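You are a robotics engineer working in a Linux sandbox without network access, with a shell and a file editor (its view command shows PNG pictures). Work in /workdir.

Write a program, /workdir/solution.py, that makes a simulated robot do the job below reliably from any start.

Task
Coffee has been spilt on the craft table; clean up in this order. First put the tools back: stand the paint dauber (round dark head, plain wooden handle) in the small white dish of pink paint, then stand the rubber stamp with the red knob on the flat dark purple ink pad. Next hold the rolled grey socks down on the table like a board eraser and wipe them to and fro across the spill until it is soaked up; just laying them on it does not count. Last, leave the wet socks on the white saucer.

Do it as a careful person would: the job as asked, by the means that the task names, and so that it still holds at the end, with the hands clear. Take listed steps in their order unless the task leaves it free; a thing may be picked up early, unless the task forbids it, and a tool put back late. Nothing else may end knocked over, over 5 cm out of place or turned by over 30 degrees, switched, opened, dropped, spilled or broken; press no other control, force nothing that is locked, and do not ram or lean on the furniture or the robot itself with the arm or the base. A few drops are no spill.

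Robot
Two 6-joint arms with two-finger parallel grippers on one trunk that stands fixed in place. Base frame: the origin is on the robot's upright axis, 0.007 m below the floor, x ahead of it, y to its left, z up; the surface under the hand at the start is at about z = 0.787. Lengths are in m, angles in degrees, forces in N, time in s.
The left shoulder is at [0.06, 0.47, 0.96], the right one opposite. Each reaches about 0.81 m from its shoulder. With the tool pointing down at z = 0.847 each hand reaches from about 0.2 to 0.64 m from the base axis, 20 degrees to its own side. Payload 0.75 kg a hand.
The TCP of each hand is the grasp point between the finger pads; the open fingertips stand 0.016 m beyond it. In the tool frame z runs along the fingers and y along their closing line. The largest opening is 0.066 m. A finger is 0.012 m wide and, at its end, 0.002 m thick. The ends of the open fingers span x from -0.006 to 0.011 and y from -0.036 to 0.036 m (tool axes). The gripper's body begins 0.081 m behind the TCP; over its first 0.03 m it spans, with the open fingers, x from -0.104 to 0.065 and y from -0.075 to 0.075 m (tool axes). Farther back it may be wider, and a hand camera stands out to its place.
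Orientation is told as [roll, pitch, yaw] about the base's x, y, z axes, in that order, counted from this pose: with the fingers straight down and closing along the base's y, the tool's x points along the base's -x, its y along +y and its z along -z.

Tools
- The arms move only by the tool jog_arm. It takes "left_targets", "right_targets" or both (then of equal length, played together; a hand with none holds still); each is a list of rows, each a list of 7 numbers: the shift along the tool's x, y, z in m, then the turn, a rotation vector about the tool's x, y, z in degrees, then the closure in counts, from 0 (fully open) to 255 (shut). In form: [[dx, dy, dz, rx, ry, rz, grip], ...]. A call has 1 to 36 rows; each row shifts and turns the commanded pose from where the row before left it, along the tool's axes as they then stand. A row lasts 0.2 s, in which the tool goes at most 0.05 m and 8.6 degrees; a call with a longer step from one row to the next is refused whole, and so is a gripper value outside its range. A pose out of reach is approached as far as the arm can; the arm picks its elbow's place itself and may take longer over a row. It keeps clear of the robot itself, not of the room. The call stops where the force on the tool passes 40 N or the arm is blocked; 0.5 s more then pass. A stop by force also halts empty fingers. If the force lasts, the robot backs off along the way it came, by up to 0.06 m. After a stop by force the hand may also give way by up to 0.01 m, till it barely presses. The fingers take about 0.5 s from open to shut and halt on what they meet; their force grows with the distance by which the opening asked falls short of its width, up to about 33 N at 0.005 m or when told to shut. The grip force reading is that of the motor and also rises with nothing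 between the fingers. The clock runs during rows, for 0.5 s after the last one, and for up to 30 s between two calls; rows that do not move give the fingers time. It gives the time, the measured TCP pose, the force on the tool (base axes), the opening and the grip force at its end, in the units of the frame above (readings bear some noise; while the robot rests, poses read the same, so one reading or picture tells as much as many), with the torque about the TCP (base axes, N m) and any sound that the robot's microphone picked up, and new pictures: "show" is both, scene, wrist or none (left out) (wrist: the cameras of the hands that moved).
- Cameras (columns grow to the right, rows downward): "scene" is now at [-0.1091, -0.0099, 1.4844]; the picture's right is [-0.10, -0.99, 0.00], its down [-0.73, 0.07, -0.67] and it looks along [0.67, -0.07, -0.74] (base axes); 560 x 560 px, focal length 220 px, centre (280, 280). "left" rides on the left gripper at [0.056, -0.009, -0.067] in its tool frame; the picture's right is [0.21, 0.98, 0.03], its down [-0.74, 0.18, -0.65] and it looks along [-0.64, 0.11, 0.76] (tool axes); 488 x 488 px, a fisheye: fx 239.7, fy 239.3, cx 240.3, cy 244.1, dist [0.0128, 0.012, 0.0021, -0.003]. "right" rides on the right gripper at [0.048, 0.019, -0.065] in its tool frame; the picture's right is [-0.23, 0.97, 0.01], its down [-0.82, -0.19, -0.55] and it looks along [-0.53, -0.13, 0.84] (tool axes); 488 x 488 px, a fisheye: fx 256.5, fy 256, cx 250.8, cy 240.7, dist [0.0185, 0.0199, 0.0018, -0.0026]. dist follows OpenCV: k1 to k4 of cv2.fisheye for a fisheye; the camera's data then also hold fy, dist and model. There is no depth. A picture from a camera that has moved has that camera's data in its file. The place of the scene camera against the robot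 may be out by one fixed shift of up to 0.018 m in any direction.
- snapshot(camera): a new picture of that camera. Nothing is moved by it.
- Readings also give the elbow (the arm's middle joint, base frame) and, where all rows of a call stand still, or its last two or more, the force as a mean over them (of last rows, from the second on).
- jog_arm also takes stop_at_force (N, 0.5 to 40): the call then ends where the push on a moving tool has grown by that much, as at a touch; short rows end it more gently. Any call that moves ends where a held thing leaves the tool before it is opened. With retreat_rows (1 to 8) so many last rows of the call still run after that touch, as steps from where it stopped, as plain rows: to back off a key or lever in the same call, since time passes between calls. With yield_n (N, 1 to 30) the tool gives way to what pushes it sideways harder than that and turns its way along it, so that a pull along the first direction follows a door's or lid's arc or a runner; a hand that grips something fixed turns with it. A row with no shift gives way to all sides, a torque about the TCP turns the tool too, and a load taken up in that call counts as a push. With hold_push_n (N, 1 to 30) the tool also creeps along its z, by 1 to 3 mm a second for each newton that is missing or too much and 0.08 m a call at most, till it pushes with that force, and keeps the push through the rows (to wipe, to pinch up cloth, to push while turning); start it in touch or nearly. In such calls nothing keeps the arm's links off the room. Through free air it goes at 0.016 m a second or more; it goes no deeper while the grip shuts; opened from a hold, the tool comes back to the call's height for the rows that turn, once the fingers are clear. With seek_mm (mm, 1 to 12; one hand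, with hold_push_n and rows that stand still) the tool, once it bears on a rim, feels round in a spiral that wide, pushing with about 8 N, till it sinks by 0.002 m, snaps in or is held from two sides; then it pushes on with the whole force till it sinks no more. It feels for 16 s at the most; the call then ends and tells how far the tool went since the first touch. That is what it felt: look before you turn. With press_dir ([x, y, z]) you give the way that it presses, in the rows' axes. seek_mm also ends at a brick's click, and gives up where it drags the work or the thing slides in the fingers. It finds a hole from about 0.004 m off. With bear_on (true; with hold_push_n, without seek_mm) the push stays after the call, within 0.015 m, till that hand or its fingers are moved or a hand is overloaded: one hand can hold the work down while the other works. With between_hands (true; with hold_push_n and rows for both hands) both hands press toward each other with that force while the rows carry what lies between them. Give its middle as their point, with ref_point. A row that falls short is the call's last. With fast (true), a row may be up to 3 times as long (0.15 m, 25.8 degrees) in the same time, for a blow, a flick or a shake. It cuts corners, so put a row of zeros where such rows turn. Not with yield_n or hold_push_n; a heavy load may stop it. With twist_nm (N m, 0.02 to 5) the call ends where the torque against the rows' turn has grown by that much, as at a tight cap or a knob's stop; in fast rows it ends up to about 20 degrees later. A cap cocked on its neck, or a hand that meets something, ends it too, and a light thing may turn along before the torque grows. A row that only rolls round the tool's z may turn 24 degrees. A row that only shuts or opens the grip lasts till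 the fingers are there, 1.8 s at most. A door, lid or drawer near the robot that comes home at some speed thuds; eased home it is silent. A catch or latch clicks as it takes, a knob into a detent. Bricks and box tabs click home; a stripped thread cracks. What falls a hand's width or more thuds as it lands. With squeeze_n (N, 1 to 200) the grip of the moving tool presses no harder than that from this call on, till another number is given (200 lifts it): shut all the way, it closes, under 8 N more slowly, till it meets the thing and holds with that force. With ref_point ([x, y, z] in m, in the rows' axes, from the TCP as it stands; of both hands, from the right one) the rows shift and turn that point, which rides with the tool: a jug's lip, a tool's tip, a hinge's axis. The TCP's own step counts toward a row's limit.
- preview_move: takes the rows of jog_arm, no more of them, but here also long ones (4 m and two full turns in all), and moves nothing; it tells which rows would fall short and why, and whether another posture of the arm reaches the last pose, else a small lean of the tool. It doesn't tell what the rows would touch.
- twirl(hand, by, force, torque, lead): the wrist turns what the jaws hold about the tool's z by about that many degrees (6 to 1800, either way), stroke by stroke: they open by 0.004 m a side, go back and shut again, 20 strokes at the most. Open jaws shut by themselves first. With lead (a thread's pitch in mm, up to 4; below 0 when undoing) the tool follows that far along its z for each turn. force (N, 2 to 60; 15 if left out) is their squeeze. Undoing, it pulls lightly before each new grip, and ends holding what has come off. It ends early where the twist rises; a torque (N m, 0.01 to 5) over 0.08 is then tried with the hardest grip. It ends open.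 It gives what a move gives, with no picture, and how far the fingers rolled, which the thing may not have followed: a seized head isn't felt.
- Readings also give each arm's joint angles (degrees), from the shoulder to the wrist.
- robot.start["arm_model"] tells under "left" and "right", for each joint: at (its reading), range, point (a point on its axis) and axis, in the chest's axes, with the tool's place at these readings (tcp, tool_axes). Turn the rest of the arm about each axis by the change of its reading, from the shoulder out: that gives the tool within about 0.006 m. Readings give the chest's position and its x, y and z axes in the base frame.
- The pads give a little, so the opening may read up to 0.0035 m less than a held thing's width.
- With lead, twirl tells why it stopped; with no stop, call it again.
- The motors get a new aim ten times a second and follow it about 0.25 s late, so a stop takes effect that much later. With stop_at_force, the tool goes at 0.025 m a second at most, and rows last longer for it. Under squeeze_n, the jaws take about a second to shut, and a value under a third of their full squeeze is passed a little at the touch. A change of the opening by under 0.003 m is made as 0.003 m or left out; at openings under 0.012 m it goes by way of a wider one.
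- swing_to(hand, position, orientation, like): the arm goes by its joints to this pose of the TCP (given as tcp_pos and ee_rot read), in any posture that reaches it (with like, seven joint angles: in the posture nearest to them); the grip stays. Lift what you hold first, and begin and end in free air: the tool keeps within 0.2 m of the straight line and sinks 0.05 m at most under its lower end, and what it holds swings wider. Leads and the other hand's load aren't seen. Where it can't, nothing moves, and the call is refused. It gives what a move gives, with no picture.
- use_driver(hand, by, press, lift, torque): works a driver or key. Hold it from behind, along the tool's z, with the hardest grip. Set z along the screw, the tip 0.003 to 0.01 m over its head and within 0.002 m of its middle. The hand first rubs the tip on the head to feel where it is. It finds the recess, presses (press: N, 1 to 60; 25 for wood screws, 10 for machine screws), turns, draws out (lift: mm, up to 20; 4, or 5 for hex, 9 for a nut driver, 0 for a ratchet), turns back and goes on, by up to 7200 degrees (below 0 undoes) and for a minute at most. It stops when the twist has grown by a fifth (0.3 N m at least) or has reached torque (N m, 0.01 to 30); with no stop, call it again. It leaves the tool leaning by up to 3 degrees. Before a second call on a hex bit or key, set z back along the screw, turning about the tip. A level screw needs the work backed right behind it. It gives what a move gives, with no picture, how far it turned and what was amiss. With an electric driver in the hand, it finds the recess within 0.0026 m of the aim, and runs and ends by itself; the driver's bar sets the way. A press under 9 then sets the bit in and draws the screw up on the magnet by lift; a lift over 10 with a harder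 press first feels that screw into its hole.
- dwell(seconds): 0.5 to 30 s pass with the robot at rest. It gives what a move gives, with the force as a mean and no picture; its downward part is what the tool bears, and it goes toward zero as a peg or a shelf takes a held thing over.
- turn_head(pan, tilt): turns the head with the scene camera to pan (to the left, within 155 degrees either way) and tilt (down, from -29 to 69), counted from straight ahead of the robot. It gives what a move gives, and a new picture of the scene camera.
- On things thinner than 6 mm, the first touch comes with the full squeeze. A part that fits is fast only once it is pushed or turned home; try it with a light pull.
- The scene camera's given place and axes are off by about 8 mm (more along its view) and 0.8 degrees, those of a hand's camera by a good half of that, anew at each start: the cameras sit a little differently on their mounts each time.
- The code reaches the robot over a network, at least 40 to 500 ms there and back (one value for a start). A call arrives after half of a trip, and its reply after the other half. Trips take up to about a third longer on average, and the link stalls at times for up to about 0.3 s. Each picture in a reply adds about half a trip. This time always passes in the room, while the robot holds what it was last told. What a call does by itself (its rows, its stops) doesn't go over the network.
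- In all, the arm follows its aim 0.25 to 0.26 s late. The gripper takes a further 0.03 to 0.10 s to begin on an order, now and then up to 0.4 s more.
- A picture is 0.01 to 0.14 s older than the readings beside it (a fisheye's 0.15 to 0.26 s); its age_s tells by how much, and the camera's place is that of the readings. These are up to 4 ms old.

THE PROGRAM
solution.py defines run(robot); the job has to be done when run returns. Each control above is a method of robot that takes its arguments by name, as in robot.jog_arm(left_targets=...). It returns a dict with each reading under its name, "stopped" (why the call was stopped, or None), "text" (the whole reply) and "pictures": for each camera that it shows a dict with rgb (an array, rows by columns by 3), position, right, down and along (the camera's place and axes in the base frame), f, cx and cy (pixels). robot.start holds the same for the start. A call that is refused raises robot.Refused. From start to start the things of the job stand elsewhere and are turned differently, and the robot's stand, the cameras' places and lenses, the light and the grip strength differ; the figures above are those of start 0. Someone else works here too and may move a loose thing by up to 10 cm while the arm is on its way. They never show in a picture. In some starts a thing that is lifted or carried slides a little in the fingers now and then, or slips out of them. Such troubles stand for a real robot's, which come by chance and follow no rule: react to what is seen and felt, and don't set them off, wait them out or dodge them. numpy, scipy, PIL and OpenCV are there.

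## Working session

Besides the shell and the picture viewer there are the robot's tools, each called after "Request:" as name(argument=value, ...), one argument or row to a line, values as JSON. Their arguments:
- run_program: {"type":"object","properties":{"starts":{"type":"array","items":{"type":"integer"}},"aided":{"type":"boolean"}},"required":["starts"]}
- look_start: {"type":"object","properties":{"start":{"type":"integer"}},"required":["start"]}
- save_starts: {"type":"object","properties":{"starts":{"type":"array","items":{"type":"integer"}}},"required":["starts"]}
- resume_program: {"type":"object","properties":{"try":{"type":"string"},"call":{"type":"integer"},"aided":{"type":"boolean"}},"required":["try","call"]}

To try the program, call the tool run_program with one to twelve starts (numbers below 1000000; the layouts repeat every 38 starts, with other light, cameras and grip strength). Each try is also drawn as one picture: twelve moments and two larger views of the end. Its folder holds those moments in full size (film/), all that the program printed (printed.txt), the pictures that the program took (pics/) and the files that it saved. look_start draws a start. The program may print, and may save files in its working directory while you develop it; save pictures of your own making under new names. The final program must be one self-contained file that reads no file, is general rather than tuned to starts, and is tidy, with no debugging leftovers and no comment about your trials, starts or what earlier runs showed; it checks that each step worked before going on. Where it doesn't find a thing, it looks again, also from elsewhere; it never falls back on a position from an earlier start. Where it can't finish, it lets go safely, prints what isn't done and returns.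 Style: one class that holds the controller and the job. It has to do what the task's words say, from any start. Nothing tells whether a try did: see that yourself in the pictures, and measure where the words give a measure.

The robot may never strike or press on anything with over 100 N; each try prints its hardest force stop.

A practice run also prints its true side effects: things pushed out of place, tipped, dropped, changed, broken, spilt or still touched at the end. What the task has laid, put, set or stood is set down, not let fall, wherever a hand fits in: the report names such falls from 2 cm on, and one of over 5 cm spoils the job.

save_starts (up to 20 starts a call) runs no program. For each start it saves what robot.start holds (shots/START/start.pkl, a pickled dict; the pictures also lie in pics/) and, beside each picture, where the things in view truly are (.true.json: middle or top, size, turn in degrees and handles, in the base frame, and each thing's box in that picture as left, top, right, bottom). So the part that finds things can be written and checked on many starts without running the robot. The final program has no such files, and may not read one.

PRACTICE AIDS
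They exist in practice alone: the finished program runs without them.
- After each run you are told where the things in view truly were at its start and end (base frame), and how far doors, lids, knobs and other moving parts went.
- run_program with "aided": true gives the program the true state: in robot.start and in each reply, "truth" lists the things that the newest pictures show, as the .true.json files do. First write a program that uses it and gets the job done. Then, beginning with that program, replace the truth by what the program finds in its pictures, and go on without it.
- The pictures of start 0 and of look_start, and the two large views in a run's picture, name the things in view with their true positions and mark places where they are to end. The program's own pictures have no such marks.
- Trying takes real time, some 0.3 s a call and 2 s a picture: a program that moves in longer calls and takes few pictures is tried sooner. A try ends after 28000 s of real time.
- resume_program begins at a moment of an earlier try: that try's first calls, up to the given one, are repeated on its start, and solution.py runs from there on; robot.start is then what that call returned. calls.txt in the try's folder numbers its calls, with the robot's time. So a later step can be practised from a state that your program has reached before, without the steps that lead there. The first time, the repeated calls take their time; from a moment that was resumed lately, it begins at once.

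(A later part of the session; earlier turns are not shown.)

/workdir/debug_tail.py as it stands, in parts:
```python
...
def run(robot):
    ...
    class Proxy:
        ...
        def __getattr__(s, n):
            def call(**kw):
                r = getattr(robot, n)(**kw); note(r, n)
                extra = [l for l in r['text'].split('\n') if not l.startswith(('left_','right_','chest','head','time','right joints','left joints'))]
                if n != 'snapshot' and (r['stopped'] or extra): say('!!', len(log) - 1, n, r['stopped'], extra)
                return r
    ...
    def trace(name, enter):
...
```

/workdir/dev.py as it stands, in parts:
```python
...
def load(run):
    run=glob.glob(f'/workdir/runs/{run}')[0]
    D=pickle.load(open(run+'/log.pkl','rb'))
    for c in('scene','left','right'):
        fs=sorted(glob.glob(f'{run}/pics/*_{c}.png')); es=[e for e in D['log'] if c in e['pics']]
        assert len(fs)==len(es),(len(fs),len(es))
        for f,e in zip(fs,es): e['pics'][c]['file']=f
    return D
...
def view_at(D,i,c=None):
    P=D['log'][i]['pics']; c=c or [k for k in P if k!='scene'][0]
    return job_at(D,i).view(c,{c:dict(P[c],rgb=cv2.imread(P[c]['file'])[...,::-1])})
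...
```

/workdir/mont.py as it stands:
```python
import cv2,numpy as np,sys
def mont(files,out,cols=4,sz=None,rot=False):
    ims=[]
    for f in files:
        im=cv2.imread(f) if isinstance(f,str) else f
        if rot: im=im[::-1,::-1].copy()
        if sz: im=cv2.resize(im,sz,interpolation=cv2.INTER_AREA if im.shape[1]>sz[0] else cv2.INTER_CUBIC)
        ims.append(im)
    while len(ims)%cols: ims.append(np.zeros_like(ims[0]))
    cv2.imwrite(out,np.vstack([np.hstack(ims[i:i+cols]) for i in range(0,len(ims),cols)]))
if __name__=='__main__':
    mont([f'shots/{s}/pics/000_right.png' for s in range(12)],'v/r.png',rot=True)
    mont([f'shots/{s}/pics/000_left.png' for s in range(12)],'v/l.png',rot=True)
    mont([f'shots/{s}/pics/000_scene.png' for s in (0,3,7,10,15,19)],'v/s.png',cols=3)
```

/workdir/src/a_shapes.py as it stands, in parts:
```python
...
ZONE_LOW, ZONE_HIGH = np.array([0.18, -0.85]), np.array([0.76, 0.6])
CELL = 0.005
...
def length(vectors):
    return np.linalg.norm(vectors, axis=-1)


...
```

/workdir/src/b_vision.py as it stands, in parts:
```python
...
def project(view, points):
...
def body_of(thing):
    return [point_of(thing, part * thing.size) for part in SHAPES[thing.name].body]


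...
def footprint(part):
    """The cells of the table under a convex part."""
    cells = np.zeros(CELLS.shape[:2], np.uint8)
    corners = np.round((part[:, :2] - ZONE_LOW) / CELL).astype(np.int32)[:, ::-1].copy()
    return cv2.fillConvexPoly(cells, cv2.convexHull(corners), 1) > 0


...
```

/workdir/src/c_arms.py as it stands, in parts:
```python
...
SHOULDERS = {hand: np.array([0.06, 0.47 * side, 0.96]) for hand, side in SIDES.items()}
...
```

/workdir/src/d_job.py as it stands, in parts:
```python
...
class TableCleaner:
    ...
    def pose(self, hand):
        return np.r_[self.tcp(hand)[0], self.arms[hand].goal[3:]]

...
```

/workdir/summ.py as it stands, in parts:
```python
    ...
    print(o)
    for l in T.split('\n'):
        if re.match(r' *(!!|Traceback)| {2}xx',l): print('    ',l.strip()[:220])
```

```bash
cd /workdir && python3 summ.py 005; ls runs/005_start7; nproc
```

```text
005_start0 tNone picks da da da da da da da da da da wet [] Fmax 14 lowhand {} lowscene {} gone [] off [110, 323, 398] pushed {}
     xx pick RuntimeError('it is out of reach')
     xx pick RuntimeError('it is out of reach')
     xx pick RuntimeError('it is out of reach')
     xx pick RuntimeError('it is out of reach')
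     xx pick RuntimeError('it is out of reach')
     xx pick RuntimeError('it is out of reach')
     xx pick RuntimeError('it is out of reach')
     xx pick RuntimeError('it is out of reach')
     xx pick RuntimeError('it is out of reach')
     xx pick RuntimeError('it is out of reach')
005_start1 t265.4 picks da st so so wet [157, 156, 0, 0] Fmax 29 lowhand {'soc': 0.82} lowscene {} gone [] off [3, 5, 3] pushed {}
005_start4 t225.0 picks da da st so wet [0, 0] Fmax 31 lowhand {} lowscene {} gone [] off [7, 3, 1] pushed {'saucer': 4}
     xx pick RuntimeError('the dauber may have moved')
005_start7 t414.4 picks da da da st so so wet [8, 7, 0, 0, 0, 0, 0, 0, 0, 0, 0] Fmax 38 lowhand {} lowscene {} gone [] off [7, 6, 5] pushed {'saucer': 231}
     xx pick RuntimeError('the dauber may have moved')
     !! 123 jog_arm stopped in row 2 (left hand): the force on the tool passed its limit at 40 N (the readings are from after the stop); the commanded pose is now the measured one ['stops so far: 1, the hardest at 40 N', 'sto
     xx deliver RuntimeError('the left arm was stopped (stopped in row 2 (left hand): the force on the tool passed its limit at 40 N (the readings are from after the stop); the commanded pose is now the measured one)')
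     !! 124 jog_arm None ['stops so far: 1, the hardest at 40 N']
     !! 125 swing_to None ['stops so far: 1, the hardest at 40 N']
     !! 126 jog_arm None ['stops so far: 1, the hardest at 40 N']
     !! 128 jog_arm None ['stops so far: 1, the hardest at 40 N']
     !! 129 jog_arm None ['stops so far: 1, the hardest at 40 N']
     !! 130 jog_arm None ['stops so far: 1, the hardest at 40 N']
     !! 131 jog_arm None ['stops so far: 1, the hardest at 40 N']
     !! 132 jog_arm None ['stops so far: 1, the hardest at 40 N']
     !! 133 jog_arm stopped in row 2 (left hand): the force on the tool passed its limit at 40 N (the readings are from after the stop); the commanded pose is now the measured one ['stops so far: 2, the hardest at 40 N', 'sto
     xx deliver RuntimeError('the left arm was stopped (stopped in row 2 (left hand): the force on the tool passed its limit at 40 N (the readings are from after the stop); the commanded pose is now the measured one)')
     !! 134 jog_arm None ['stops so far: 2, the hardest at 40 N']
     !! 135 swing_to None ['stops so far: 2, the hardest at 40 N']
     !! 136 jog_arm None ['stops so far: 2, the hardest at 40 N']
     !! 138 jog_arm None ['stops so far: 2, the hardest at 40 N']
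     !! 139 jog_arm None ['stops so far: 2, the hardest at 40 N']
     !! 140 jog_arm None ['stops so far: 2, the hardest at 40 N']
     !! 141 jog_arm None ['stops so far: 2, the hardest at 40 N']
     !! 142 jog_arm stopped in row 2 (left hand): the force on the tool passed its limit at 40 N (the readings are from after the stop); the commanded pose is now the measured one ['stops so far: 3, the hardest at 40 N', 'sto
     xx deliver RuntimeError('the left arm was stopped (stopped in row 2 (left hand): the force on the tool passed its limit at 40 N (the readings are from after the stop); the commanded pose is now the measured one)')
     !! 143 jog_arm None ['stops so far: 3, the hardest at 40 N']
     !! 144 swing_to None ['stops so far: 3, the hardest at 40 N']
     !! 145 jog_arm None ['stops so far: 3, the hardest at 40 N']
     !! 147 jog_arm None ['stops so far: 3, the hardest at 40 N']
     !! 148 jog_arm None ['stops so far: 3, the hardest at 40 N']
     !! 149 jog_arm None ['stops so far: 3, the hardest at 40 N']
     !! 150 jog_arm stopped in row 2 (left hand): the force on the tool passed its limit at 40 N (the readings are from after the stop); the commanded pose is now the measured one ['stops so far: 4, the hardest at 40 N', 'sto
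     xx deliver RuntimeError('the left arm was stopped (stopped in row 2 (left hand): the force on the tool passed its limit at 40 N (the readings are from after the stop); the commanded pose is now the measured one)')
     !! 151 jog_arm None ['stops so far: 4, the hardest at 40 N']
     !! 152 swing_to None ['stops so far: 4, the hardest at 40 N']
     !! 153 jog_arm None ['stops so far: 4, the hardest at 40 N']
     !! 155 jog_arm None ['stops so far: 4, the hardest at 40 N']
     !! 156 jog_arm None ['stops so far: 4, the hardest at 40 N']
     !! 157 jog_arm None ['stops so far: 4, the hardest at 40 N']
     !! 158 jog_arm None ['stops so far: 4, the hardest at 40 N']
     !! 159 jog_arm stopped in row 2 (left hand): the force on the tool passed its limit at 40 N (the readings are from after the stop); the commanded pose is now the measured one ['stops so far: 5, the hardest at 40 N', 'sto
     xx deliver RuntimeError('the left arm was stopped (stopped in row 2 (left hand): the force on the tool passed its limit at 40 N (the readings are from after the stop); the commanded pose is now the measured one)')
     !! 160 jog_arm None ['stops so far: 5, the hardest at 40 N']
     !! 161 swing_to None ['stops so far: 5, the hardest at 40 N']
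     !! 162 jog_arm None ['stops so far: 5, the hardest at 40 N']
     !! 164 jog_arm None ['stops so far: 5, the hardest at 40 N']
     !! 165 jog_arm None ['stops so far: 5, the hardest at 40 N']
     !! 166 jog_arm None ['stops so far: 5, the hardest at 40 N']
     !! 167 jog_arm None ['stops so far: 5, the hardest at 40 N']
     !! 168 jog_arm stopped in row 2 (left hand): the force on the tool passed its limit at 40 N (the readings are from after the stop); the commanded pose is now the measured one ['stops so far: 6, the hardest at 40 N', 'sto
     xx deliver RuntimeError('the left arm was stopped (stopped in row 2 (left hand): the force on the tool passed its limit at 40 N (the readings are from after the stop); the commanded pose is now the measured one)')
     !! 169 jog_arm None ['stops so far: 6, the hardest at 40 N']
     !! 170 swing_to None ['stops so far: 6, the hardest at 40 N']
     !! 171 jog_arm None ['stops so far: 6, the hardest at 40 N']
     !! 173 jog_arm None ['stops so far: 6, the hardest at 40 N']
     !! 174 jog_arm None ['stops so far: 6, the hardest at 40 N']
     !! 175 jog_arm None ['stops so far: 6, the hardest at 40 N']
     !! 176 jog_arm stopped in row 2 (left hand): the force on the tool passed its limit at 40 N (the readings are from after the stop); the commanded pose is now the measured one ['stops so far: 7, the hardest at 40 N', 'sto
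     xx deliver RuntimeError('the left arm was stopped (stopped in row 2 (left hand): the force on the tool passed its limit at 40 N (the readings are from after the stop); the commanded pose is now the measured one)')
     !! 177 jog_arm None ['stops so far: 7, the hardest at 40 N']
     !! 178 swing_to None ['stops so far: 7, the hardest at 40 N']
     !! 179 jog_arm None ['stops so far: 7, the hardest at 40 N']
     !! 181 jog_arm None ['stops so far: 7, the hardest at 40 N']
     !! 182 jog_arm None ['stops so far: 7, the hardest at 40 N']
     !! 183 jog_arm stopped in row 2 (left hand): the force on the tool passed its limit at 40 N (the readings are from after the stop); the commanded pose is now the measured one ['stops so far: 8, the hardest at 40 N', 'sto
     xx deliver RuntimeError('the left arm was stopped (stopped in row 2 (left hand): the force on the tool passed its limit at 40 N (the readings are from after the stop); the commanded pose is now the measured one)')
     !! 184 jog_arm None ['stops so far: 8, the hardest at 40 N']
     !! 185 swing_to None ['stops so far: 8, the hardest at 40 N']
     !! 186 jog_arm None ['stops so far: 8, the hardest at 40 N']
     !! 188 jog_arm None ['stops so far: 8, the hardest at 40 N']
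     !! 189 jog_arm None ['stops so far: 8, the hardest at 40 N']
     !! 190 jog_arm None ['stops so far: 8, the hardest at 40 N']
     !! 191 jog_arm stopped in row 2 (left hand): the force on the tool passed its limit at 41 N (the readings are from after the stop); the commanded pose is now the measured one ['stops so far: 9, the hardest at 41 N', 'sto
     xx deliver RuntimeError('the left arm was stopped (stopped in row 2 (left hand): the force on the tool passed its limit at 41 N (the readings are from after the stop); the commanded pose is now the measured one)')
     !! 192 jog_arm None ['stops so far: 9, the hardest at 41 N']
     !! 193 jog_arm None ['stops so far: 9, the hardest at 41 N']
     !! 194 jog_arm None ['stops so far: 9, the hardest at 41 N']
     !! 195 jog_arm None ['stops so far: 9, the hardest at 41 N']
005_start14 t317.8 picks da st so so wet [202, 165, 165, 154, 152, 153] Fmax 32 lowhand {} lowscene {} gone [] off [4, 15, 5] pushed {}
005_start19 t133.3 picks da da da da da da da da da da wet [] Fmax 37 lowhand {} lowscene {} gone [] off [219, 508, 320] pushed {}
     !! 10 jog_arm stopped in row 3 (right hand): the held thing left the tool; the commanded pose is now the measured one ['heard: thud', 'stopped in row 3 (right hand): the held thing left the tool; the commanded pose is no
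     xx deliver RuntimeError('it slipped out of the fingers')
     xx pick RuntimeError("the hand's camera does not show the dauber where it was expected")
     xx pick RuntimeError("the hand's camera does not show the dauber where it was expected")
     xx pick RuntimeError("the hand's camera does not show the dauber where it was expected")
     xx pick RuntimeError('the dauber has moved')
     xx pick RuntimeError('the dauber has moved')
     xx pick RuntimeError('the dauber has moved')
     xx pick RuntimeError('the dauber has moved')
     xx pick RuntimeError('the dauber has moved')
     xx pick RuntimeError('the dauber has moved')
calls.txt
film
film.png
log.pkl
pics
printed.txt
solution.py
trace.txt
2
```

```bash
cd /workdir && sed -i "s/'right joints','left joints'))/'right joints','left joints','stops so far','stopped in'))/" debug_tail.py && python3 - <<'E'
s=open('summ.py').read()
s=s.replace("""    for l in T.split('\\n'):
        if re.match(r' *(!!|Traceback)| {2}xx',l): print('    ',l.strip()[:220])""","""    L=[re.sub(r'RuntimeError|; the commanded pose.*?one|\\(the readings are.*?\\)','',l.strip())[:130] for l in T.split('\\n') if re.match(r' *(!!|Traceback)| {2}xx',l) and "None ['stops so far" not in l]
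    for l in L[:6]: print('    ',l)
    if len(L)>6: print('     ...',len(L))""")
open('summ.py','w').write(s)
E
grep -n "" runs/005_start7/trace.txt | awk -F: '$1>0' | grep -n -A32 "#114 " | cut -d: -f2- | cut -c1-170 | head -60; tail -5 runs/005_start7/trace.txt | cut -c1-200
```

```text
212:   #114 l to [  0.409   0.099   0.817 -46.84   14.601] miss [1.2 0.4 4.7] play [1. 1. 1.] bias [-0.03 -0.64 -0.09] F9 op 0.0382
   #115 l to [  0.409   0.099   0.813 -46.84   14.601] miss [1.7 0.4 8. ] play [1. 1. 1.] bias [-0.03 -0.64 -0.09] F16 op 0.0382
  #116 l to [  0.395   0.084   0.814 -49.115  14.601] miss [7.  3.6 6.9] play [-1.  1. -0.] bias [-0.03 -0.64 -0.09] F13 op 0.0383
  #116 t277.0 > survey
   #117 l to [  0.402   0.087   0.871 -49.115  14.601] miss [-1.4  0.1 -1.2] play [-1. -1. -1.] bias [-0.03 -0.64 -0.09] F9 op 0.0382
   #118 l to [  0.422   0.389   0.871 -12.717  14.601] miss [ 2.7 -1.2  3.2] play [ 1.  1. -1.] bias [ 0.05 -0.59 -0.36] F13 op 0.0382
   #119 scene dau:there0.84 sta:there0.86 dis:hidden pad:hidden sau:there0.99
   wet 0 of 1099
 #119 t283.6 > deliver
  #120 l to [  0.286   0.297   0.87  -34.898  14.601] miss [-1.2  3.2  2.8] play [-1. -1.  1.] bias [ 0.12 -0.62  0.24] F14 op 0.0382
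  #120 scene dau:there0.83 sta:there0.95 dis:hidden pad:hidden sau:hidden
  #120 t287.5 > lower_to_touch left [  0.29    0.295   0.82  -34.898  14.601]
   #121 l to [  0.29    0.295   0.834 -34.898  14.601] miss [-1.6  1.4  0.3] play [-1.  1.  1.] bias [-0.19  0.08  0.02] F18 op 0.0381
   #122 l to [  0.29    0.295   0.83  -34.898  14.601] miss [-0.1  0.6  2.9] play [-1.  1.  1.] bias [-0.21  0.36 -0.27] F26 op 0.0382
    !! 123 jog_arm stopped in row 2 (left hand): the force on the tool passed its limit at 40 N (the readings are from after the stop); the commanded pose is now the meas
    xx follow RuntimeError('the left arm was stopped (stopped in row 2 (left hand): the force on the tool passed its limit at 40 N (the readings are from after the stop);
   xx lower_to_touch RuntimeError('the left arm was stopped (stopped in row 2 (left hand): the force on the tool passed its limit at 40 N (the readings are from after the
  xx deliver RuntimeError('the left arm was stopped (stopped in row 2 (left hand): the force on the tool passed its limit at 40 N (the readings are from after the stop); 
 #123 t292.2 > survey
   !! 124 jog_arm None ['stops so far: 1, the hardest at 40 N']
  #124 l to [  0.29    0.295   0.871 -35.047  15.4  ] miss [-0.2  0.3  0.9] play [ 0. -1. -1.] bias [-0.21  0.36 -0.27] F12 op 0.0382
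  !! 125 swing_to None ['stops so far: 1, the hardest at 40 N']
   !! 126 jog_arm None ['stops so far: 1, the hardest at 40 N']
  #126 l to [  0.422   0.389   0.871 -12.717  14.601] miss [ -5.   -1.8 -10.4] play [ 1.  1. -1.] bias [-0.23  0.5  -0.27] F13 op 0.0382
  #127 scene dau:there0.83 sta:there0.85 dis:hidden pad:hidden sau:there0.99
  wet 0 of 1099
 #127 t297.5 > wipe
 #127 t297.5 > deliver
   !! 128 jog_arm None ['stops so far: 1, the hardest at 40 N']
  #128 l to [  0.417   0.387   0.87  -12.717  14.601] miss [ 4.7 -0.3 -0.4] play [ 1. -1. -1.] bias [ 0.12  0.04 -1.4 ] F9 op 0.0382
   !! 129 jog_arm None ['stops so far: 1, the hardest at 40 N']
  #129 l to [  0.286   0.297   0.87  -34.93   14.601] miss [ 0.3 -0.6  1.5] play [-1. -1.  1.] bias [ 0.03 -0.51 -0.72] F13 op 0.0382
  #129 scene dau:there0.88 sta:there0.91 dis:hidden pad:hidden sau:hidden
   !! 194 jog_arm None ['stops so far: 9, the hardest at 41 N']
  #194 l to [  0.315   0.062   0.816 -35.873  14.601] miss [12.4  1.4 19.2] play [-1.  1.  1.] bias [-1.2  0.5  1. ] F37 op 0.0381
   !! 195 jog_arm None ['stops so far: 9, the hardest at 41 N']
  #195 l to [  0.315   0.062   0.812 -35.873  14.601] miss [12.1  0.8 22.4] play [-1.  1.  1.] bias [-1.2  0.5  1. ] F38 op 0.0382
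 mounts {'right': array([-0.007,  0.002, -0.001]), 'left': array([ 0.002,  0.   , -0.005])} cpu 31.738122888 time 414.4
```

```bash
cd /workdir && head -60 runs/005_start19/trace.txt | cut -c1-190
```

```text
 #0 t0.0 > survey
  #1 r to [ 0.33 -0.47  1.05  0.    0.  ] miss [-2.2  0.3  3.6] play [-1. -1.  1.] bias [-0.  -0.7 -0.2] F15 op 0.066
  #2 l to [0.33 0.47 1.05 0.   0.  ] miss [-2.8 -0.9  2.1] play [ 1. -1.  1.] bias [-0.  -0.7 -0.2] F15 op 0.066
  #3 scene dau:moved0.82 sta:moved0.89 soc:moved0.94 dis:moved0.99 pad:moved0.98 sau:moved0.99
       <dauber [ 0.549 -0.08   0.78 ] m0.82 v1.00 lean 0 yaw 6 err [-1.  7. -1.] truetilt 0>
       <stamp [ 0.532 -0.261  0.78 ] m0.89 v1.00 lean 0 yaw 13 err [-6.  3. -1.] truetilt 0>
       <socks [ 0.491 -0.21   0.78 ] m0.94 v0.78 lean 0 yaw 23 err [-7.  3. -1.] truetilt 0>
       <dish [0.577 0.034 0.78 ] m0.99 v1.00 lean 0 yaw 1 err [-1.  8. -1.] truetilt 0>
       <pad [0.474 0.253 0.78 ] m0.98 v1.00 lean 0 yaw 91 err [ 1. 13. -1.] truetilt 1>
       <saucer [0.377 0.096 0.78 ] m0.99 v1.00 lean 0 yaw -10 err [-2. 11. -1.] truetilt 0>
  wet 1084 of 1073
 #3 t7.3 > pick dauber
  #3 plan_pick = (right [ 0.552 -0.078  0.839 38.531 25.   ])
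  #4 r to [ 0.531 -0.095  0.919 38.531 25.   ] miss [-1.4 -1.8 -2.2] play [1. 1. 1.] bias [-0.04 -0.39  0.  ] F8 op 0.066
  #4 scene dau:there0.97 sta:there0.85 soc:there0.89 dis:there0.98 pad:there0.98 sau:there0.99
  #4 sight = <dauber [ 0.547 -0.09   0.78 ] m0.98 v1.00 lean 3 yaw -5 err [-3. -3. -1.] truetilt 0>
  #5 r to [ 0.543 -0.097  0.879 38.531 25.   ] miss [ 1.   2.1 -1. ] play [-1.  1. -1.] bias [-0.01 -0.13 -0.76] F24 op 0.066
  #5 sight_again = <dauber [ 0.55  -0.091  0.779] m0.96 v1.00 lean 3 yaw -4 err [ 0. -4. -2.] truetilt 0>
  #6 r to [ 0.556 -0.089  0.838 38.531 25.   ] miss [-0.3 -1.9 -1.9] play [-1.  1. -1.] bias [-0.08 -0.49 -0.23] F23 op 0.066
  #6 sight_again = <dauber [ 0.552 -0.091  0.779] m0.96 v1.00 lean 3 yaw -3 err [ 2. -4. -2.] truetilt 0>
  #6 t19.5 > set_grip right 255
 #7 t21.2 > deliver
  #8 r to [ 0.557 -0.09   0.888 38.531 25.   ] miss [ 0.8  1.2 -5. ] play [-1. -1. -1.] bias [ 0.02 -0.39 -0.7 ] F9 op 0.0132
  #9 r to [ 0.314 -0.141  0.888 37.595 24.7  ] miss [2.9 1.5 8.1] play [ 1. -1.  1.] bias [-0.02 -0.82 -0.58] F18 op 0.0132
  #9 scene sta:hidden soc:hidden dis:there0.99 pad:there0.98 sau:there1.00
  #9 sight_again = <dauber [ 0.314 -0.142  0.838] m0.97 v1.00 lean 2 yaw 33 err [ 6. -5. -2.] truetilt 2>
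  #9 t26.8 > lower_to_touch right [ 0.321 -0.136  0.837 37.595 24.444]
    !! 10 jog_arm stopped in row 3 (right hand): the held thing left the tool; the commanded pose is now the measured one ['heard: thud', 'stopped in row 3 (right hand): the held thing left 
    #10 t28.9 > let_go
     #10 t28.9 > set_grip right 0
    xx follow RuntimeError('it slipped out of the fingers')
   xx lower_to_touch RuntimeError('it slipped out of the fingers')
  xx deliver RuntimeError('it slipped out of the fingers')
 #11 t30.4 > survey
  #12 r to [ 0.33 -0.47  1.05  0.    0.  ] miss [ 0.   4.1 -0.8] play [-1. -1. -1.] bias [ 0.17 -0.48  0.28] F9 op 0.066
  #14 scene dau:moved0.96 sta:there0.87 soc:there0.94 dis:there0.98 pad:there0.99 sau:there0.99
       <dauber [ 0.227 -0.126  0.779] m0.96 v0.90 lean 0 yaw -11 err [-242.   39.  798.] truetilt 102>
  wet 1088 of 1079
 #14 t35.2 > pick dauber
  #14 plan_pick = (left [  0.227  -0.139   0.838 -44.381  35.   ])
  #15 l to [  0.2    -0.113   0.918 -44.381  35.   ] miss [ 1.   1.5 -5.2] play [-1.  1.  1.] bias [ 0.14 -0.32 -0.26] F8 op 0.066
  #15 scene dau:hidden sta:there0.89 soc:hidden dis:there0.99 pad:there0.99 sau:hidden
   xx sight RuntimeError("the hand's camera does not show the dauber where it was expected")
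  xx pick RuntimeError("the hand's camera does not show the dauber where it was expected")
 #15 t43.2 > survey
  #16 l to [0.33 0.47 1.05 0.   0.  ] miss [ 3.1 -1.1  0.8] play [ 1. -1.  1.] bias [ 0.04 -0.36 -0.91] F15 op 0.066
  #17 scene dau:moved0.77 sta:there0.89 soc:there0.94 dis:there0.98 pad:there0.99 sau:there1.00
       <dauber [0.766 0.537 0.78 ] m0.77 v1.00 lean 0 yaw -6 err [297. 702. 799.] truetilt 102>
  wet 1090 of 1079
 #17 t49.9 > pick dauber
  #17 plan_pick = (left [ 0.768  0.528  0.84   5.418 45.   ])
  #18 l to [ 0.723  0.523  0.92   5.418 45.   ] miss [ 3.2 -1.8 25.4] play [1. 1. 1.] bias [ 0.2  -0.76 -0.44] F37 op 0.0656
  #18 scene dau:there0.77 sta:there0.88 soc:there0.93 dis:there0.99 pad:there0.99 sau:there0.99
   xx sight RuntimeError("the hand's camera does not show the dauber where it was expected")
  xx pick RuntimeError("the hand's camera does not show the dauber where it was expected")
 #18 t55.8 > survey
  #19 l to [0.33 0.47 1.05 0.   0.  ] miss [ -2.   1. -11.] play [-1. -1.  1.] bias [ 0.36 -0.14  1.  ] F14 op 0.066
  #20 scene dau:moved0.81 sta:there0.87 soc:there0.93 dis:there0.98 pad:there0.99 sau:there1.00
       <dauber [0.772 0.538 0.78 ] m0.81 v1.00 lean 0 yaw -17 err [303. 703. 799.] truetilt 102>
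  wet 1085 of 1075
```

```bash
cd /workdir && python3 - <<'E'
from dev import *
D=load('005_start19')
for i in range(7,16):
    t=D['log'][i]['truth']['paint dauber']; print(i,D['log'][i]['what'],D['log'][i]['r'].get('time'),t['centre'],t['tilt'],list(D['log'][i]['pics']))
print(D['log'][10]['r']['text'][:900])
ims=[cv2.imread(D['log'][i]['pics'][c]['file']) for i,c in[(9,'scene'),(9,'right'),(14,'scene'),(15,'left')]]
mont(ims,'v/a.png',2,600)
E
ls runs/005_start19/film; cat runs/005_start19/calls.txt | head -16 | cut -c1-150
```

```text
7 jog_arm 21.2 [0.549, -0.089, 0.824] 1 []
8 jog_arm 23.0 [0.551, -0.088, 0.869] 1 []
9 jog_arm 26.8 [0.308, -0.137, 0.883] 2 ['scene', 'right']
10 jog_arm 28.9 [0.438, -0.148, 0.018] 101 []
11 jog_arm 30.4 [0.468, -0.165, 0.017] 102 []
12 jog_arm 34.4 [0.469, -0.165, 0.017] 102 []
13 swing_to 35.2 [0.469, -0.165, 0.017] 102 []
14 snapshot None [0.469, -0.165, 0.017] 102 ['scene']
15 jog_arm 43.2 [0.469, -0.165, 0.017] 102 ['scene', 'left']
time: 28.9
left_tcp_pos: [0.3268, 0.4695, 1.0521]
left_ee_rot: [-0.8, -0.8, 0.0]
left_ft_force: [2.7, -0.1, 2.5]
left_wrist_torque: [-0.05, 0.31, -0.02]
left_opening: 0.066
left_finger_force: 0.0
left_joint angles: [-0.5, -17.9, 0.0, 110.3, 0.8, 86.9, -0.6]
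left_elbow: [0.0239, 0.47, 1.2639]
right_tcp_pos: [0.3151, -0.1415, 0.8826]
right_ee_rot: [-0.3, -23.8, 37.8]
right_ft_force: [-0.7, -0.6, 0.2]
right_wrist_torque: [-0.07, 0.0, 0.01]
right_opening: 0.0
right_finger_force: 25.3
right_joint angles: [55.7, 8.1, 0.0, 119.5, -14.8, 30.6, 29.3]
right_elbow: [0.1169, -0.3861, 1.2489]
right joints allow a turn about the tool's z of: [140.0, -200.0]
chest position: [-0.0, -0.0, 0.9598]
chest axes: [[1.0, 0.0, 0.0], [0.0, 1.0, 0.0], [0.0, 0.0, 1.0]]
head pan, tilt: [-0.6, 41.0]
heard: thud
stopped in row 3 (right hand): the held thing left the tool; the commanded pose is now the measured one
00_0s.png
01_14s.png
02_27s.png
03_43s.png
04_56s.png
05_67s.png
06_72s.png
07_83s.png
08_94s.png
09_111s.png
10_122s.png
11_133s.png
1 3.7 s jog_arm
2 7.3 s jog_arm
3 7.3 s snapshot
4 14.2 s jog_arm
5 17.4 s jog_arm
6 19.5 s jog_arm
7 21.2 s jog_arm
8 23.0 s jog_arm
9 26.8 s jog_arm
10 28.9 s jog_arm
11 30.4 s jog_arm
12 34.4 s jog_arm
13 35.2 s swing_to
14 35.2 s snapshot
15 43.2 s jog_arm
16 49.9 s jog_armTraceback (most recent call last):
  File "<stdin>", line 7, in <module>
  File "/workdir/mont.py", line 7, in mont
    if sz: im=cv2.resize(im,sz,interpolation=cv2.INTER_AREA if im.shape[1]>sz[0] else cv2.INTER_CUBIC)
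                                                                           ~~^^^
TypeError: 'int' object is not subscriptable
```

View /workdir/v/a.png

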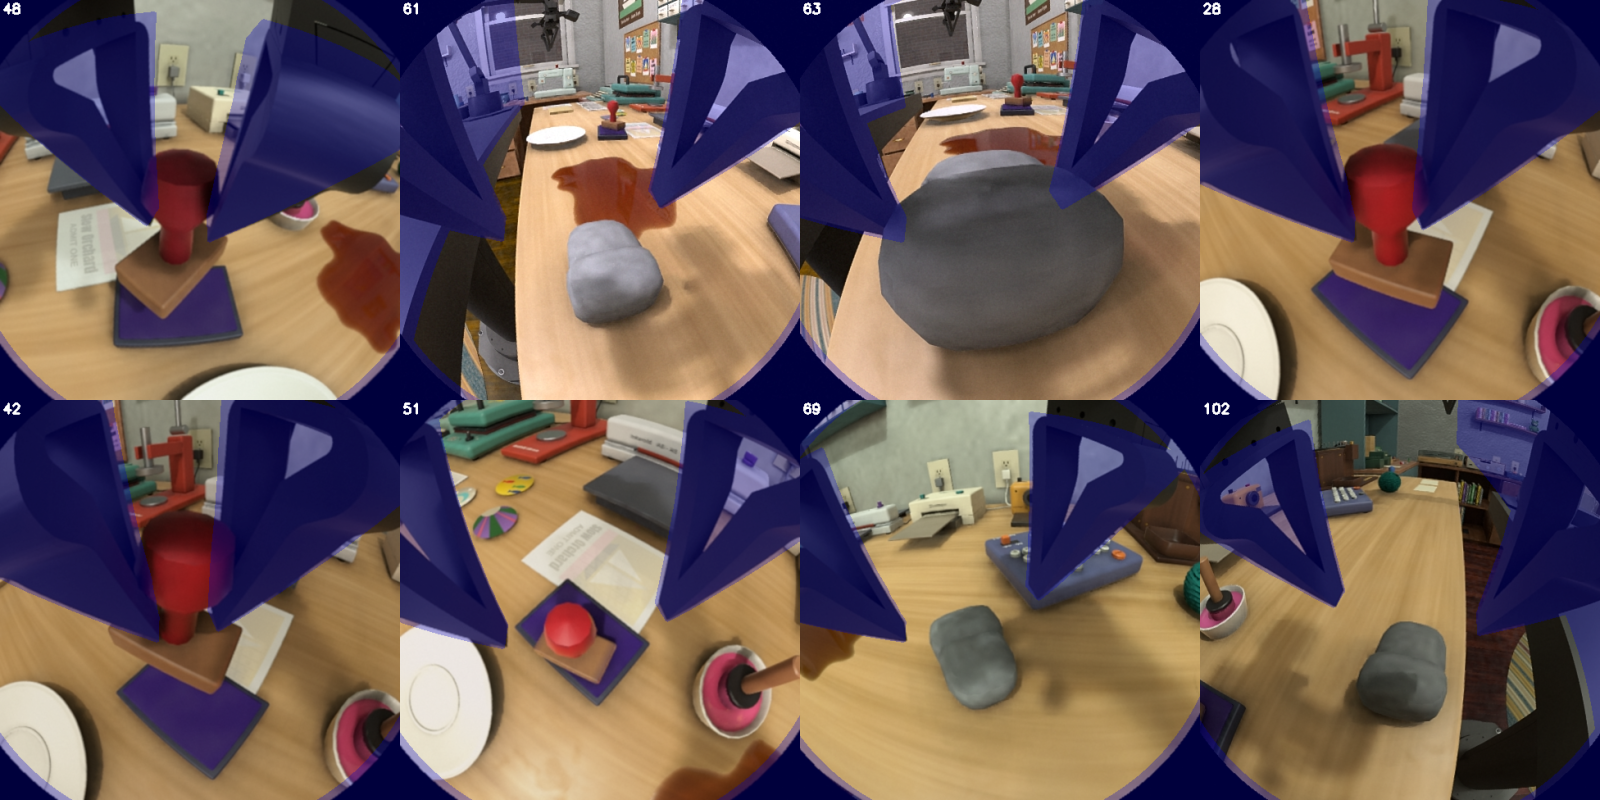

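```bash
cd /workdir && sed -i 's/if sz: im=cv2.resize(im,sz,/if isinstance(sz,int): sz=(sz,sz)\n        if sz: im=cv2.resize(im,sz,/' mont.py && cat mont.py && python3 - <<'E'
from dev import *
D=load('005_start19')
ims=[cv2.imread(D['log'][i]['pics'][c]['file']) for i,c in[(9,'scene'),(9,'right'),(14,'scene')]]
mont(ims,'v/a.png',3,560)
E
```

```text
import cv2,numpy as np,sys
def mont(files,out,cols=4,sz=None,rot=False):
    ims=[]
    for f in files:
        im=cv2.imread(f) if isinstance(f,str) else f
        if rot: im=im[::-1,::-1].copy()
        if isinstance(sz,int): sz=(sz,sz)
        if sz: im=cv2.resize(im,sz,interpolation=cv2.INTER_AREA if im.shape[1]>sz[0] else cv2.INTER_CUBIC)
        ims.append(im)
    while len(ims)%cols: ims.append(np.zeros_like(ims[0]))
    cv2.imwrite(out,np.vstack([np.hstack(ims[i:i+cols]) for i in range(0,len(ims),cols)]))
if __name__=='__main__':
    mont([f'shots/{s}/pics/000_right.png' for s in range(12)],'v/r.png',rot=True)
    mont([f'shots/{s}/pics/000_left.png' for s in range(12)],'v/l.png',rot=True)
    mont([f'shots/{s}/pics/000_scene.png' for s in (0,3,7,10,15,19)],'v/s.png',cols=3)
```

View /workdir/v/a.png

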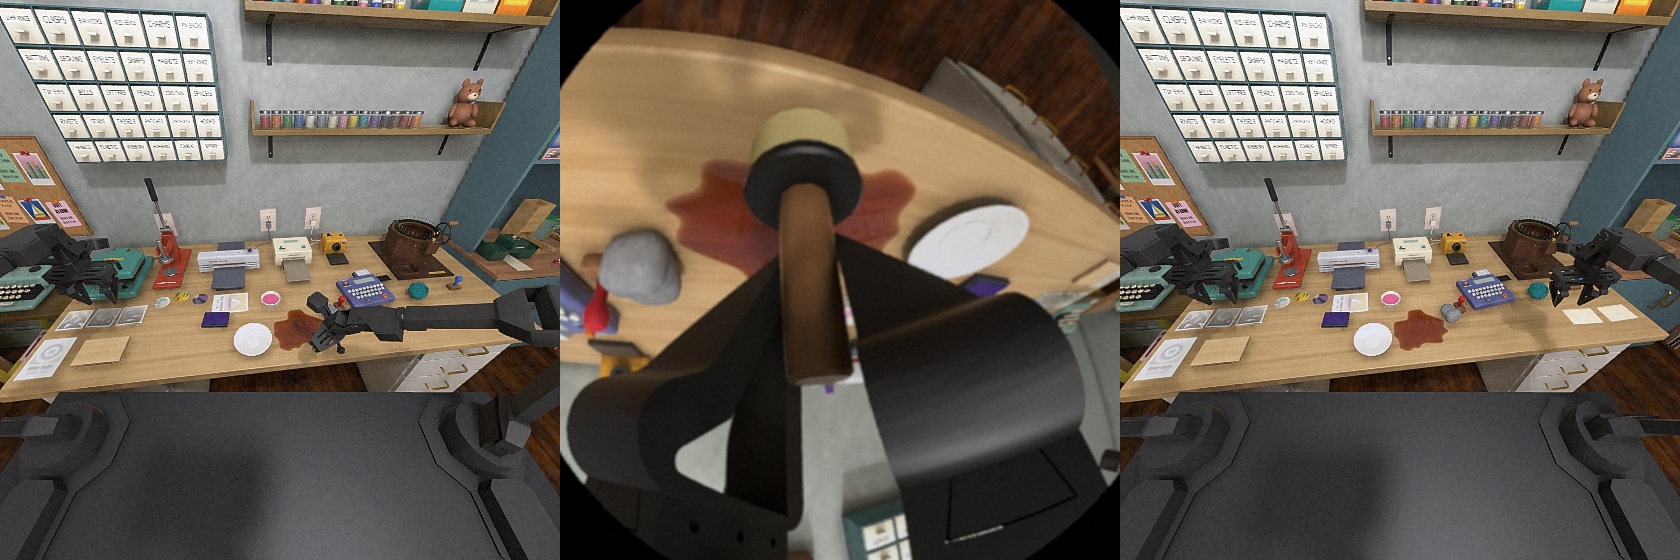

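```bash
cd /workdir && cat >> dev.py <<'E'
def map_pic(m,strokes=()):
    _,wet,spill,clutter,free,things=m
    im=np.zeros((*wet.shape,3),np.uint8); im[free]=(120,170,200); im[spill]=(150,200,150); im[clutter]=(90,90,90); im[wet]=(20,40,160)
    for t in things.values():
        for p in body_of(t): im[footprint(p)&~ndimage.binary_erosion(footprint(p))]=(255,255,0)
    im=cv2.resize(im,None,fx=6,fy=6,interpolation=cv2.INTER_NEAREST)
    for s in strokes: cv2.polylines(im,[((s[:,:2]-ZONE_LOW)/CELL*6+3)[:,::-1].astype(np.int32)],False,(255,0,255),1)
    return im[::-1,::-1][:,int(.25/CELL*6):int(.95/CELL*6)].copy()
def crop(D,i,p,r=70,c='scene'):
    v=view_at(D,i,c); x,y=project(v,np.array(p,float)).astype(int)
    return cv2.resize(v.rgb[max(y-r,0):y+r,max(x-r,0):x+r,::-1],(560,560),interpolation=cv2.INTER_CUBIC)
E
python3 - <<'E'
from dev import *
D=load('005_start7')
print([(i,e['truth']['saucer']['centre'][:2]) for i,e in enumerate(D['log']) if i in(119,123,191,192,193)])
D=load('005_start14')
M=D['maps']
print([(m[0],len(m), m[1].sum() if len(m)>2 else [len(s) for s in m[1]]) for m in M])
ms=[m for m in M if len(m)>2]; ss=[m for m in M if len(m)==2]
first=[m for m in ms if m[0]<=ss[0][0]][-1]
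mont([crop(D,first[0],[.45,0,.78]),crop(D,ms[-1][0],[.45,0,.78]),map_pic(first,ss[0][1]),map_pic(ms[-1],sum([s[1] for s in ss[1:]],[]))],'v/a.png',4,450)
E
grep -n "plan_pick\|strokes\|> wipe\|> deliver\|sight = " runs/005_start14/trace.txt | cut -c1-150
```

```text
[(119, [0.292, 0.3]), (123, [0.292, 0.3]), (191, [0.294, 0.294]), (192, [0.33, 0.074]), (193, [0.33, 0.073])]
[(3, 6, np.int64(1118)), (21, 6, np.int64(1120)), (38, 6, np.int64(1118)), (43, 2, [134]), (59, 6, np.int64(202)), (59, 2, [14, 14]), (76, 6, np.int64(165)), (76, 2, []), (76, 2, []), (76, 2, []), (86, 6, np.int64(165)), (91, 2, [14]), (103, 6, np.int64(154)), (103, 2, [14]), (115, 6, np.int64(152)), (115, 2, []), (115, 2, []), (115, 2, []), (126, 6, np.int64(153))]
13:  #3 plan_pick = (right [ 0.475 -0.298  0.839 22.451 25.   ])
16:  #4 sight = <dauber [ 0.448 -0.304  0.781] m0.97 v1.00 lean 5 yaw -7 err [ 6. -4.  2.] truetilt 0>
24: #8 t24.5 > deliver
29:  #10 sight = <dish [ 0.488 -0.025  0.777] m0.99 v0.66 lean 2 yaw 10 err [ 4.  3. -2.] truetilt 0>
48:  #21 plan_pick = (right [ 0.552 -0.146  0.831 32.43  35.   ])
51:  #22 sight = <stamp [ 0.538 -0.15   0.785] m0.98 v1.00 lean 5 yaw 26 err [-2. -1.  6.] truetilt 0>
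57: #25 t65.3 > deliver
62:  #27 sight = <pad [0.424 0.087 0.783] m0.99 v0.74 lean 4 yaw 89 err [2. 5. 4.] truetilt 0>
81:  #38 plan_pick = (right [  0.22   -0.298   0.812 164.843  30.   ])
84:  #40 sight = <socks [ 0.244 -0.302  0.782] m0.89 v1.00 lean 0 yaw -11 err [ 3. -2.  3.] truetilt 0>
90: #43 t112.3 > wipe
91:  strokes (arr(134, 5))
112:  strokes (arr(14, 5) arr(14, 5))
136:  strokes ()
137:  strokes ()
138:  strokes ()
139: #76 t202.2 > deliver
156:  #86 plan_pick = (left [  0.304  -0.017   0.813 -98.734  15.   ])
159:  #87 sight = <socks [0.303 0.009 0.775] m0.89 v1.00 lean 0 yaw 84 err [-0. 26. -4.] truetilt 0>
167: #91 t244.4 > wipe
168:  strokes (arr(14, 5))
185:  strokes (arr(14, 5))
202:  strokes ()
203:  strokes ()
204:  strokes ()
205: #115 t296.1 > deliver
```

View /workdir/v/a.png

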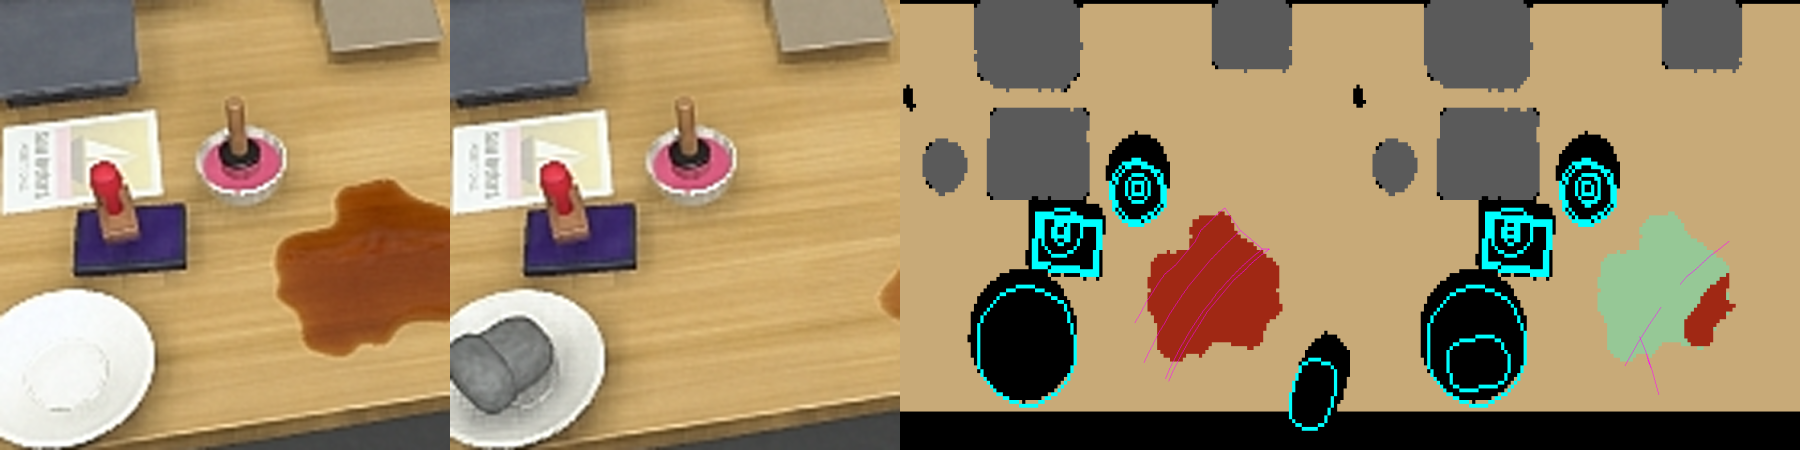

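```bash
cd /workdir && sed -n 52,77p runs/005_start14/trace.txt | cut -c1-150; python3 - <<'E'
from dev import *
import re
D=load('005_start14')
for i in range(25,37):
    t=D['log'][i]['truth']['rubber stamp']; r=D['log'][i]['r']; print(i,t['centre'],t['tilt'],r['right_tcp_pos'],r['right_ft_force'])
print(D['log'][30]['truth']['ink pad'])
for run in sorted(glob.glob('runs/00[45]*')):
    D=pickle.load(open(run+'/log.pkl','rb')); L=open(run+'/trace.txt').read().split('\n')
    for k,l in enumerate(L):
        m=re.search(r'> lower_to_touch (\w+) \[(.*)\]',l)
        if not m or ('start7' in run and k>230): continue
        h=m[1]; p=np.array(m[2].split(),float); ind=len(l)-len(l.lstrip()); o=[]
        for l2 in L[k+1:]:
            if len(l2)-len(l2.lstrip())<=ind: break
            m2=re.search(r'#(\d+) . to \[(.*?)\] miss \[(.*?)\]',l2)
            if m2: o.append(f"{float(m2[3].split()[2]):.0f}/{D['log'][int(m2[1])]['r'][h+'_ft_force'][2]:.0f}")
        if 'start14' in run or 'start7' in run or 'start1' in run[-6:] or 'start4' in run: print(run[5:],h[0],f"r{length((p[:2]-SHOULDERS[h][:2])):.2f} op{D['log'][int(re.search(r'#(.+?) ',l)[1])]['r'][h+'_opening']:.3f}",' '.join(o))
E
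```

```text
  #23 r to [ 0.524 -0.153  0.877 32.43  35.   ] miss [ 0.8 -0.5  0.5] play [ 1.  1. -1.] bias [-0.05 -0.59 -0.25] F14 op 0.0658
  #23 sight_again = <stamp [ 0.536 -0.147  0.784] m0.98 v1.00 lean 4 yaw 44 err [-4.  2.  5.] truetilt 0>
  #24 r to [ 0.538 -0.141  0.836 32.43  35.   ] miss [ 0.6  0.2 -0. ] play [ 1.  1. -1.] bias [ 0.02 -0.6  -0.15] F15 op 0.0658
  #24 sight_again = <stamp [ 0.534 -0.145  0.782] m0.97 v1.00 lean 5 yaw 40 err [-6.  4.  3.] truetilt 0>
  #24 t63.2 > set_grip right 255
 #25 t65.3 > deliver
  #26 r to [ 0.539 -0.14   0.898 32.43  35.   ] miss [-0.3  1.6 -0.5] play [ 1. -1. -1.] bias [ 0.04 -0.66 -0.03] F10 op 0.0249
  #27 r to [ 0.418  0.082  0.898 55.351 35.   ] miss [ 2.2 -3.2 -2.2] play [ 1.  1. -1.] bias [-0.09 -0.78  0.09] F23 op 0.0246
  #27 scene dau:hidden soc:there0.79 dis:hidden pad:hidden sau:there1.00
  #27 sight_again = <stamp [0.419 0.063 0.849] m0.86 v0.78 lean 13 yaw 57 err [-8. -4. 14.] truetilt 6>
  #27 sight = <pad [0.424 0.087 0.783] m0.99 v0.74 lean 4 yaw 89 err [2. 5. 4.] truetilt 0>
  #28 r to [ 0.423  0.101  0.881 55.351 37.394] miss [ 0.1  0.4 -0.5] play [ 1.  1. -1.] bias [ 0.18 -0.61 -0.52] F23 op 0.0246
  #28 t74.9 > lower_to_touch right [ 0.423  0.101  0.846 55.351 37.394]
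   #29 r to [ 0.423  0.101  0.86  55.351 37.394] miss [-0.3 -0.4  0. ] play [0.8 1.  1. ] bias [ 0.17 -0.71 -0.41] F5 op 0.0246
   #30 r to [ 0.423  0.101  0.856 55.351 37.394] miss [-0.   0.  -0.5] play [0.8 1.  1. ] bias [ 0.16 -0.62 -0.58] F6 op 0.0246
   #31 r to [ 0.423  0.101  0.852 55.351 37.394] miss [0.8 1.  2.4] play [0.8 1.  1. ] bias [ 0.16 -0.62 -0.58] F7 op 0.0249
   #32 r to [ 0.423  0.101  0.848 55.351 37.394] miss [1.1 1.4 6.4] play [0.8 1.  1. ] bias [ 0.16 -0.62 -0.58] F18 op 0.0249
   #33 r to [ 0.423  0.101  0.844 55.351 37.394] miss [ 1.7  2.5 10.2] play [0.8 1.  1. ] bias [ 0.16 -0.62 -0.58] F8 op 0.0249
  #34 r to [ 0.425  0.104  0.854 55.351 37.394] miss [-0.7 -0.7  0.1] play [0.8 1.  1. ] bias [ 0.16 -0.62 -0.58] F23 op 0.0249
  #34 t82.5 > let_go
   #34 t82.5 > set_grip right 0
  #36 r to [ 0.404  0.075  0.92  55.351 37.394] miss [ 1.   0.6 -1.3] play [ 1. -1.  1.] bias [ 0.16 -0.62 -0.58] F18 op 0.0658
  #36 sight_again = <stamp [0.434 0.093 0.798] m0.96 v1.00 lean 5 yaw 15 err [-2.  4.  4.] truetilt 0>
  #36 sight_again = <pad [0.426 0.087 0.784] m0.99 v0.76 lean 5 yaw 90 err [4. 5. 5.] truetilt 0>
 #36 t87.0 > survey
  #37 r to [ 0.33 -0.47  1.05  0.    0.  ] miss [-0.2  1.7  5.7] play [-1. -1.  1.] bias [ 0.21 -0.83 -0.38] F12 op 0.0658
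25 [0.542, -0.151, 0.815] 1 [0.539, -0.1398, 0.836] [-7.8, -6.6, 4.3]
26 [0.541, -0.148, 0.876] 2 [0.5387, -0.1382, 0.8978] [-0.6, 0.7, -9.5]
27 [0.427, 0.067, 0.874] 6 [0.4204, 0.0791, 0.8961] [-12.6, -18.7, -0.8]
28 [0.432, 0.09, 0.859] 7 [0.4234, 0.1019, 0.8807] [-11.4, -19.6, 2.4]
29 [0.432, 0.089, 0.838] 7 [0.423, 0.1011, 0.8602] [0.9, -0.3, 5.1]
30 [0.432, 0.09, 0.833] 7 [0.4233, 0.1015, 0.8557] [0.9, 1.8, 5.3]
31 [0.433, 0.09, 0.832] 7 [0.4241, 0.1025, 0.8546] [1.8, 1.0, 7.0]
32 [0.433, 0.091, 0.832] 6 [0.4244, 0.1029, 0.8546] [-8.3, -13.9, 7.6]
33 [0.433, 0.091, 0.832] 6 [0.425, 0.104, 0.8544] [2.1, 0.1, 8.1]
34 [0.433, 0.091, 0.832] 6 [0.4243, 0.1033, 0.8545] [-11.1, -19.6, 1.8]
35 [0.436, 0.089, 0.83] 0 [0.4232, 0.1025, 0.8504] [-6.3, -11.5, 2.8]
36 [0.436, 0.089, 0.83] 0 [0.4049, 0.0751, 0.9191] [10.2, 14.7, -4.0]
{'name': 'ink pad', 'centre': [0.422, 0.082, 0.786], 'size': [0.1, 0.07, 0.015], 'yaw': 85.0, 'tilt': 0, 'foot_top_z': [0.779, 0.794]}
005_start1 l r0.60 op0.011 1/5 -2/5 -1/4 0/5 4/7
005_start1 l r0.50 op0.025 1/5 -1/5 -0/5 -1/3 1/7 5/10
005_start1 r r0.53 op0.037 -1/5 -2/3 1/7 5/10 8/12
005_start1 r r0.56 op0.037 -2/4 -2/4 1/5 5/9 8/10
005_start1 l r0.51 op0.037 0/5 -0/5 0/4 1/5 2/5 6/10
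005_start1 l r0.32 op0.037 -3/6 -3/4 -2/6 -0/9 3/16
005_start14 r r0.62 op0.014 -2/5 -3/4 -2/3 0/7 4/8
005_start14 r r0.68 op0.025 0/5 -0/5 2/7 6/8 10/8
005_start14 r r0.45 op0.038 1/8 5/19 9/21 12/24
005_start14 r r0.45 op0.038 5/12 8/18 12/25 16/30
005_start14 r r0.45 op0.038 5/11 8/18 12/22 16/28
005_start14 r r0.52 op0.038 2/9 6/14 10/15 14/21
005_start14 l r0.63 op0.038 1/-0 -4/2 -1/4 0/6 -2/5 1/6
005_start14 l r0.63 op0.038 1/5 0/4 -0/5 0/5 1/7 5/10
005_start14 l r0.38 op0.038 -1/5 -1/6 1/9 4/13 6/16
005_start4 r r0.64 op0.014 -0/4 -1/6 -1/6 -1/6 2/8 6/9
005_start4 r r0.71 op0.026 -2/4 -2/3 -2/5 -2/4 2/5 6/8
005_start4 r r0.38 op0.040 -0/4 0/6 1/13 5/19 8/26
005_start4 r r0.45 op0.040 1/6 -0/5 2/8 6/12 9/19
005_start4 r r0.47 op0.040 -1/5 0/5 1/7 5/11 8/17
005_start4 r r0.58 op0.040 -1/5 2/7 5/10 9/12
005_start7 r r0.45 op0.010 1/3 -4/4 -1/6 -1/7 -0/8 3/12
005_start7 l r0.56 op0.014 1/6 0/6 1/5 0/6 4/6 7/10
005_start7 l r0.43 op0.024 0/6 -3/5 -2/4 -1/7 2/10
005_start7 r r0.50 op0.038 -1/4 1/6 -0/6 2/8 5/10
005_start7 r r0.58 op0.038 -2/3 -1/3 -0/6 3/10 7/11
005_start7 l r0.52 op0.038 1/5 2/10 4/10 8/18 12/19
005_start7 l r0.51 op0.038 -0/6 1/6 5/9 8/16
005_start7 l r0.29 op0.038 0/17 3/21
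```

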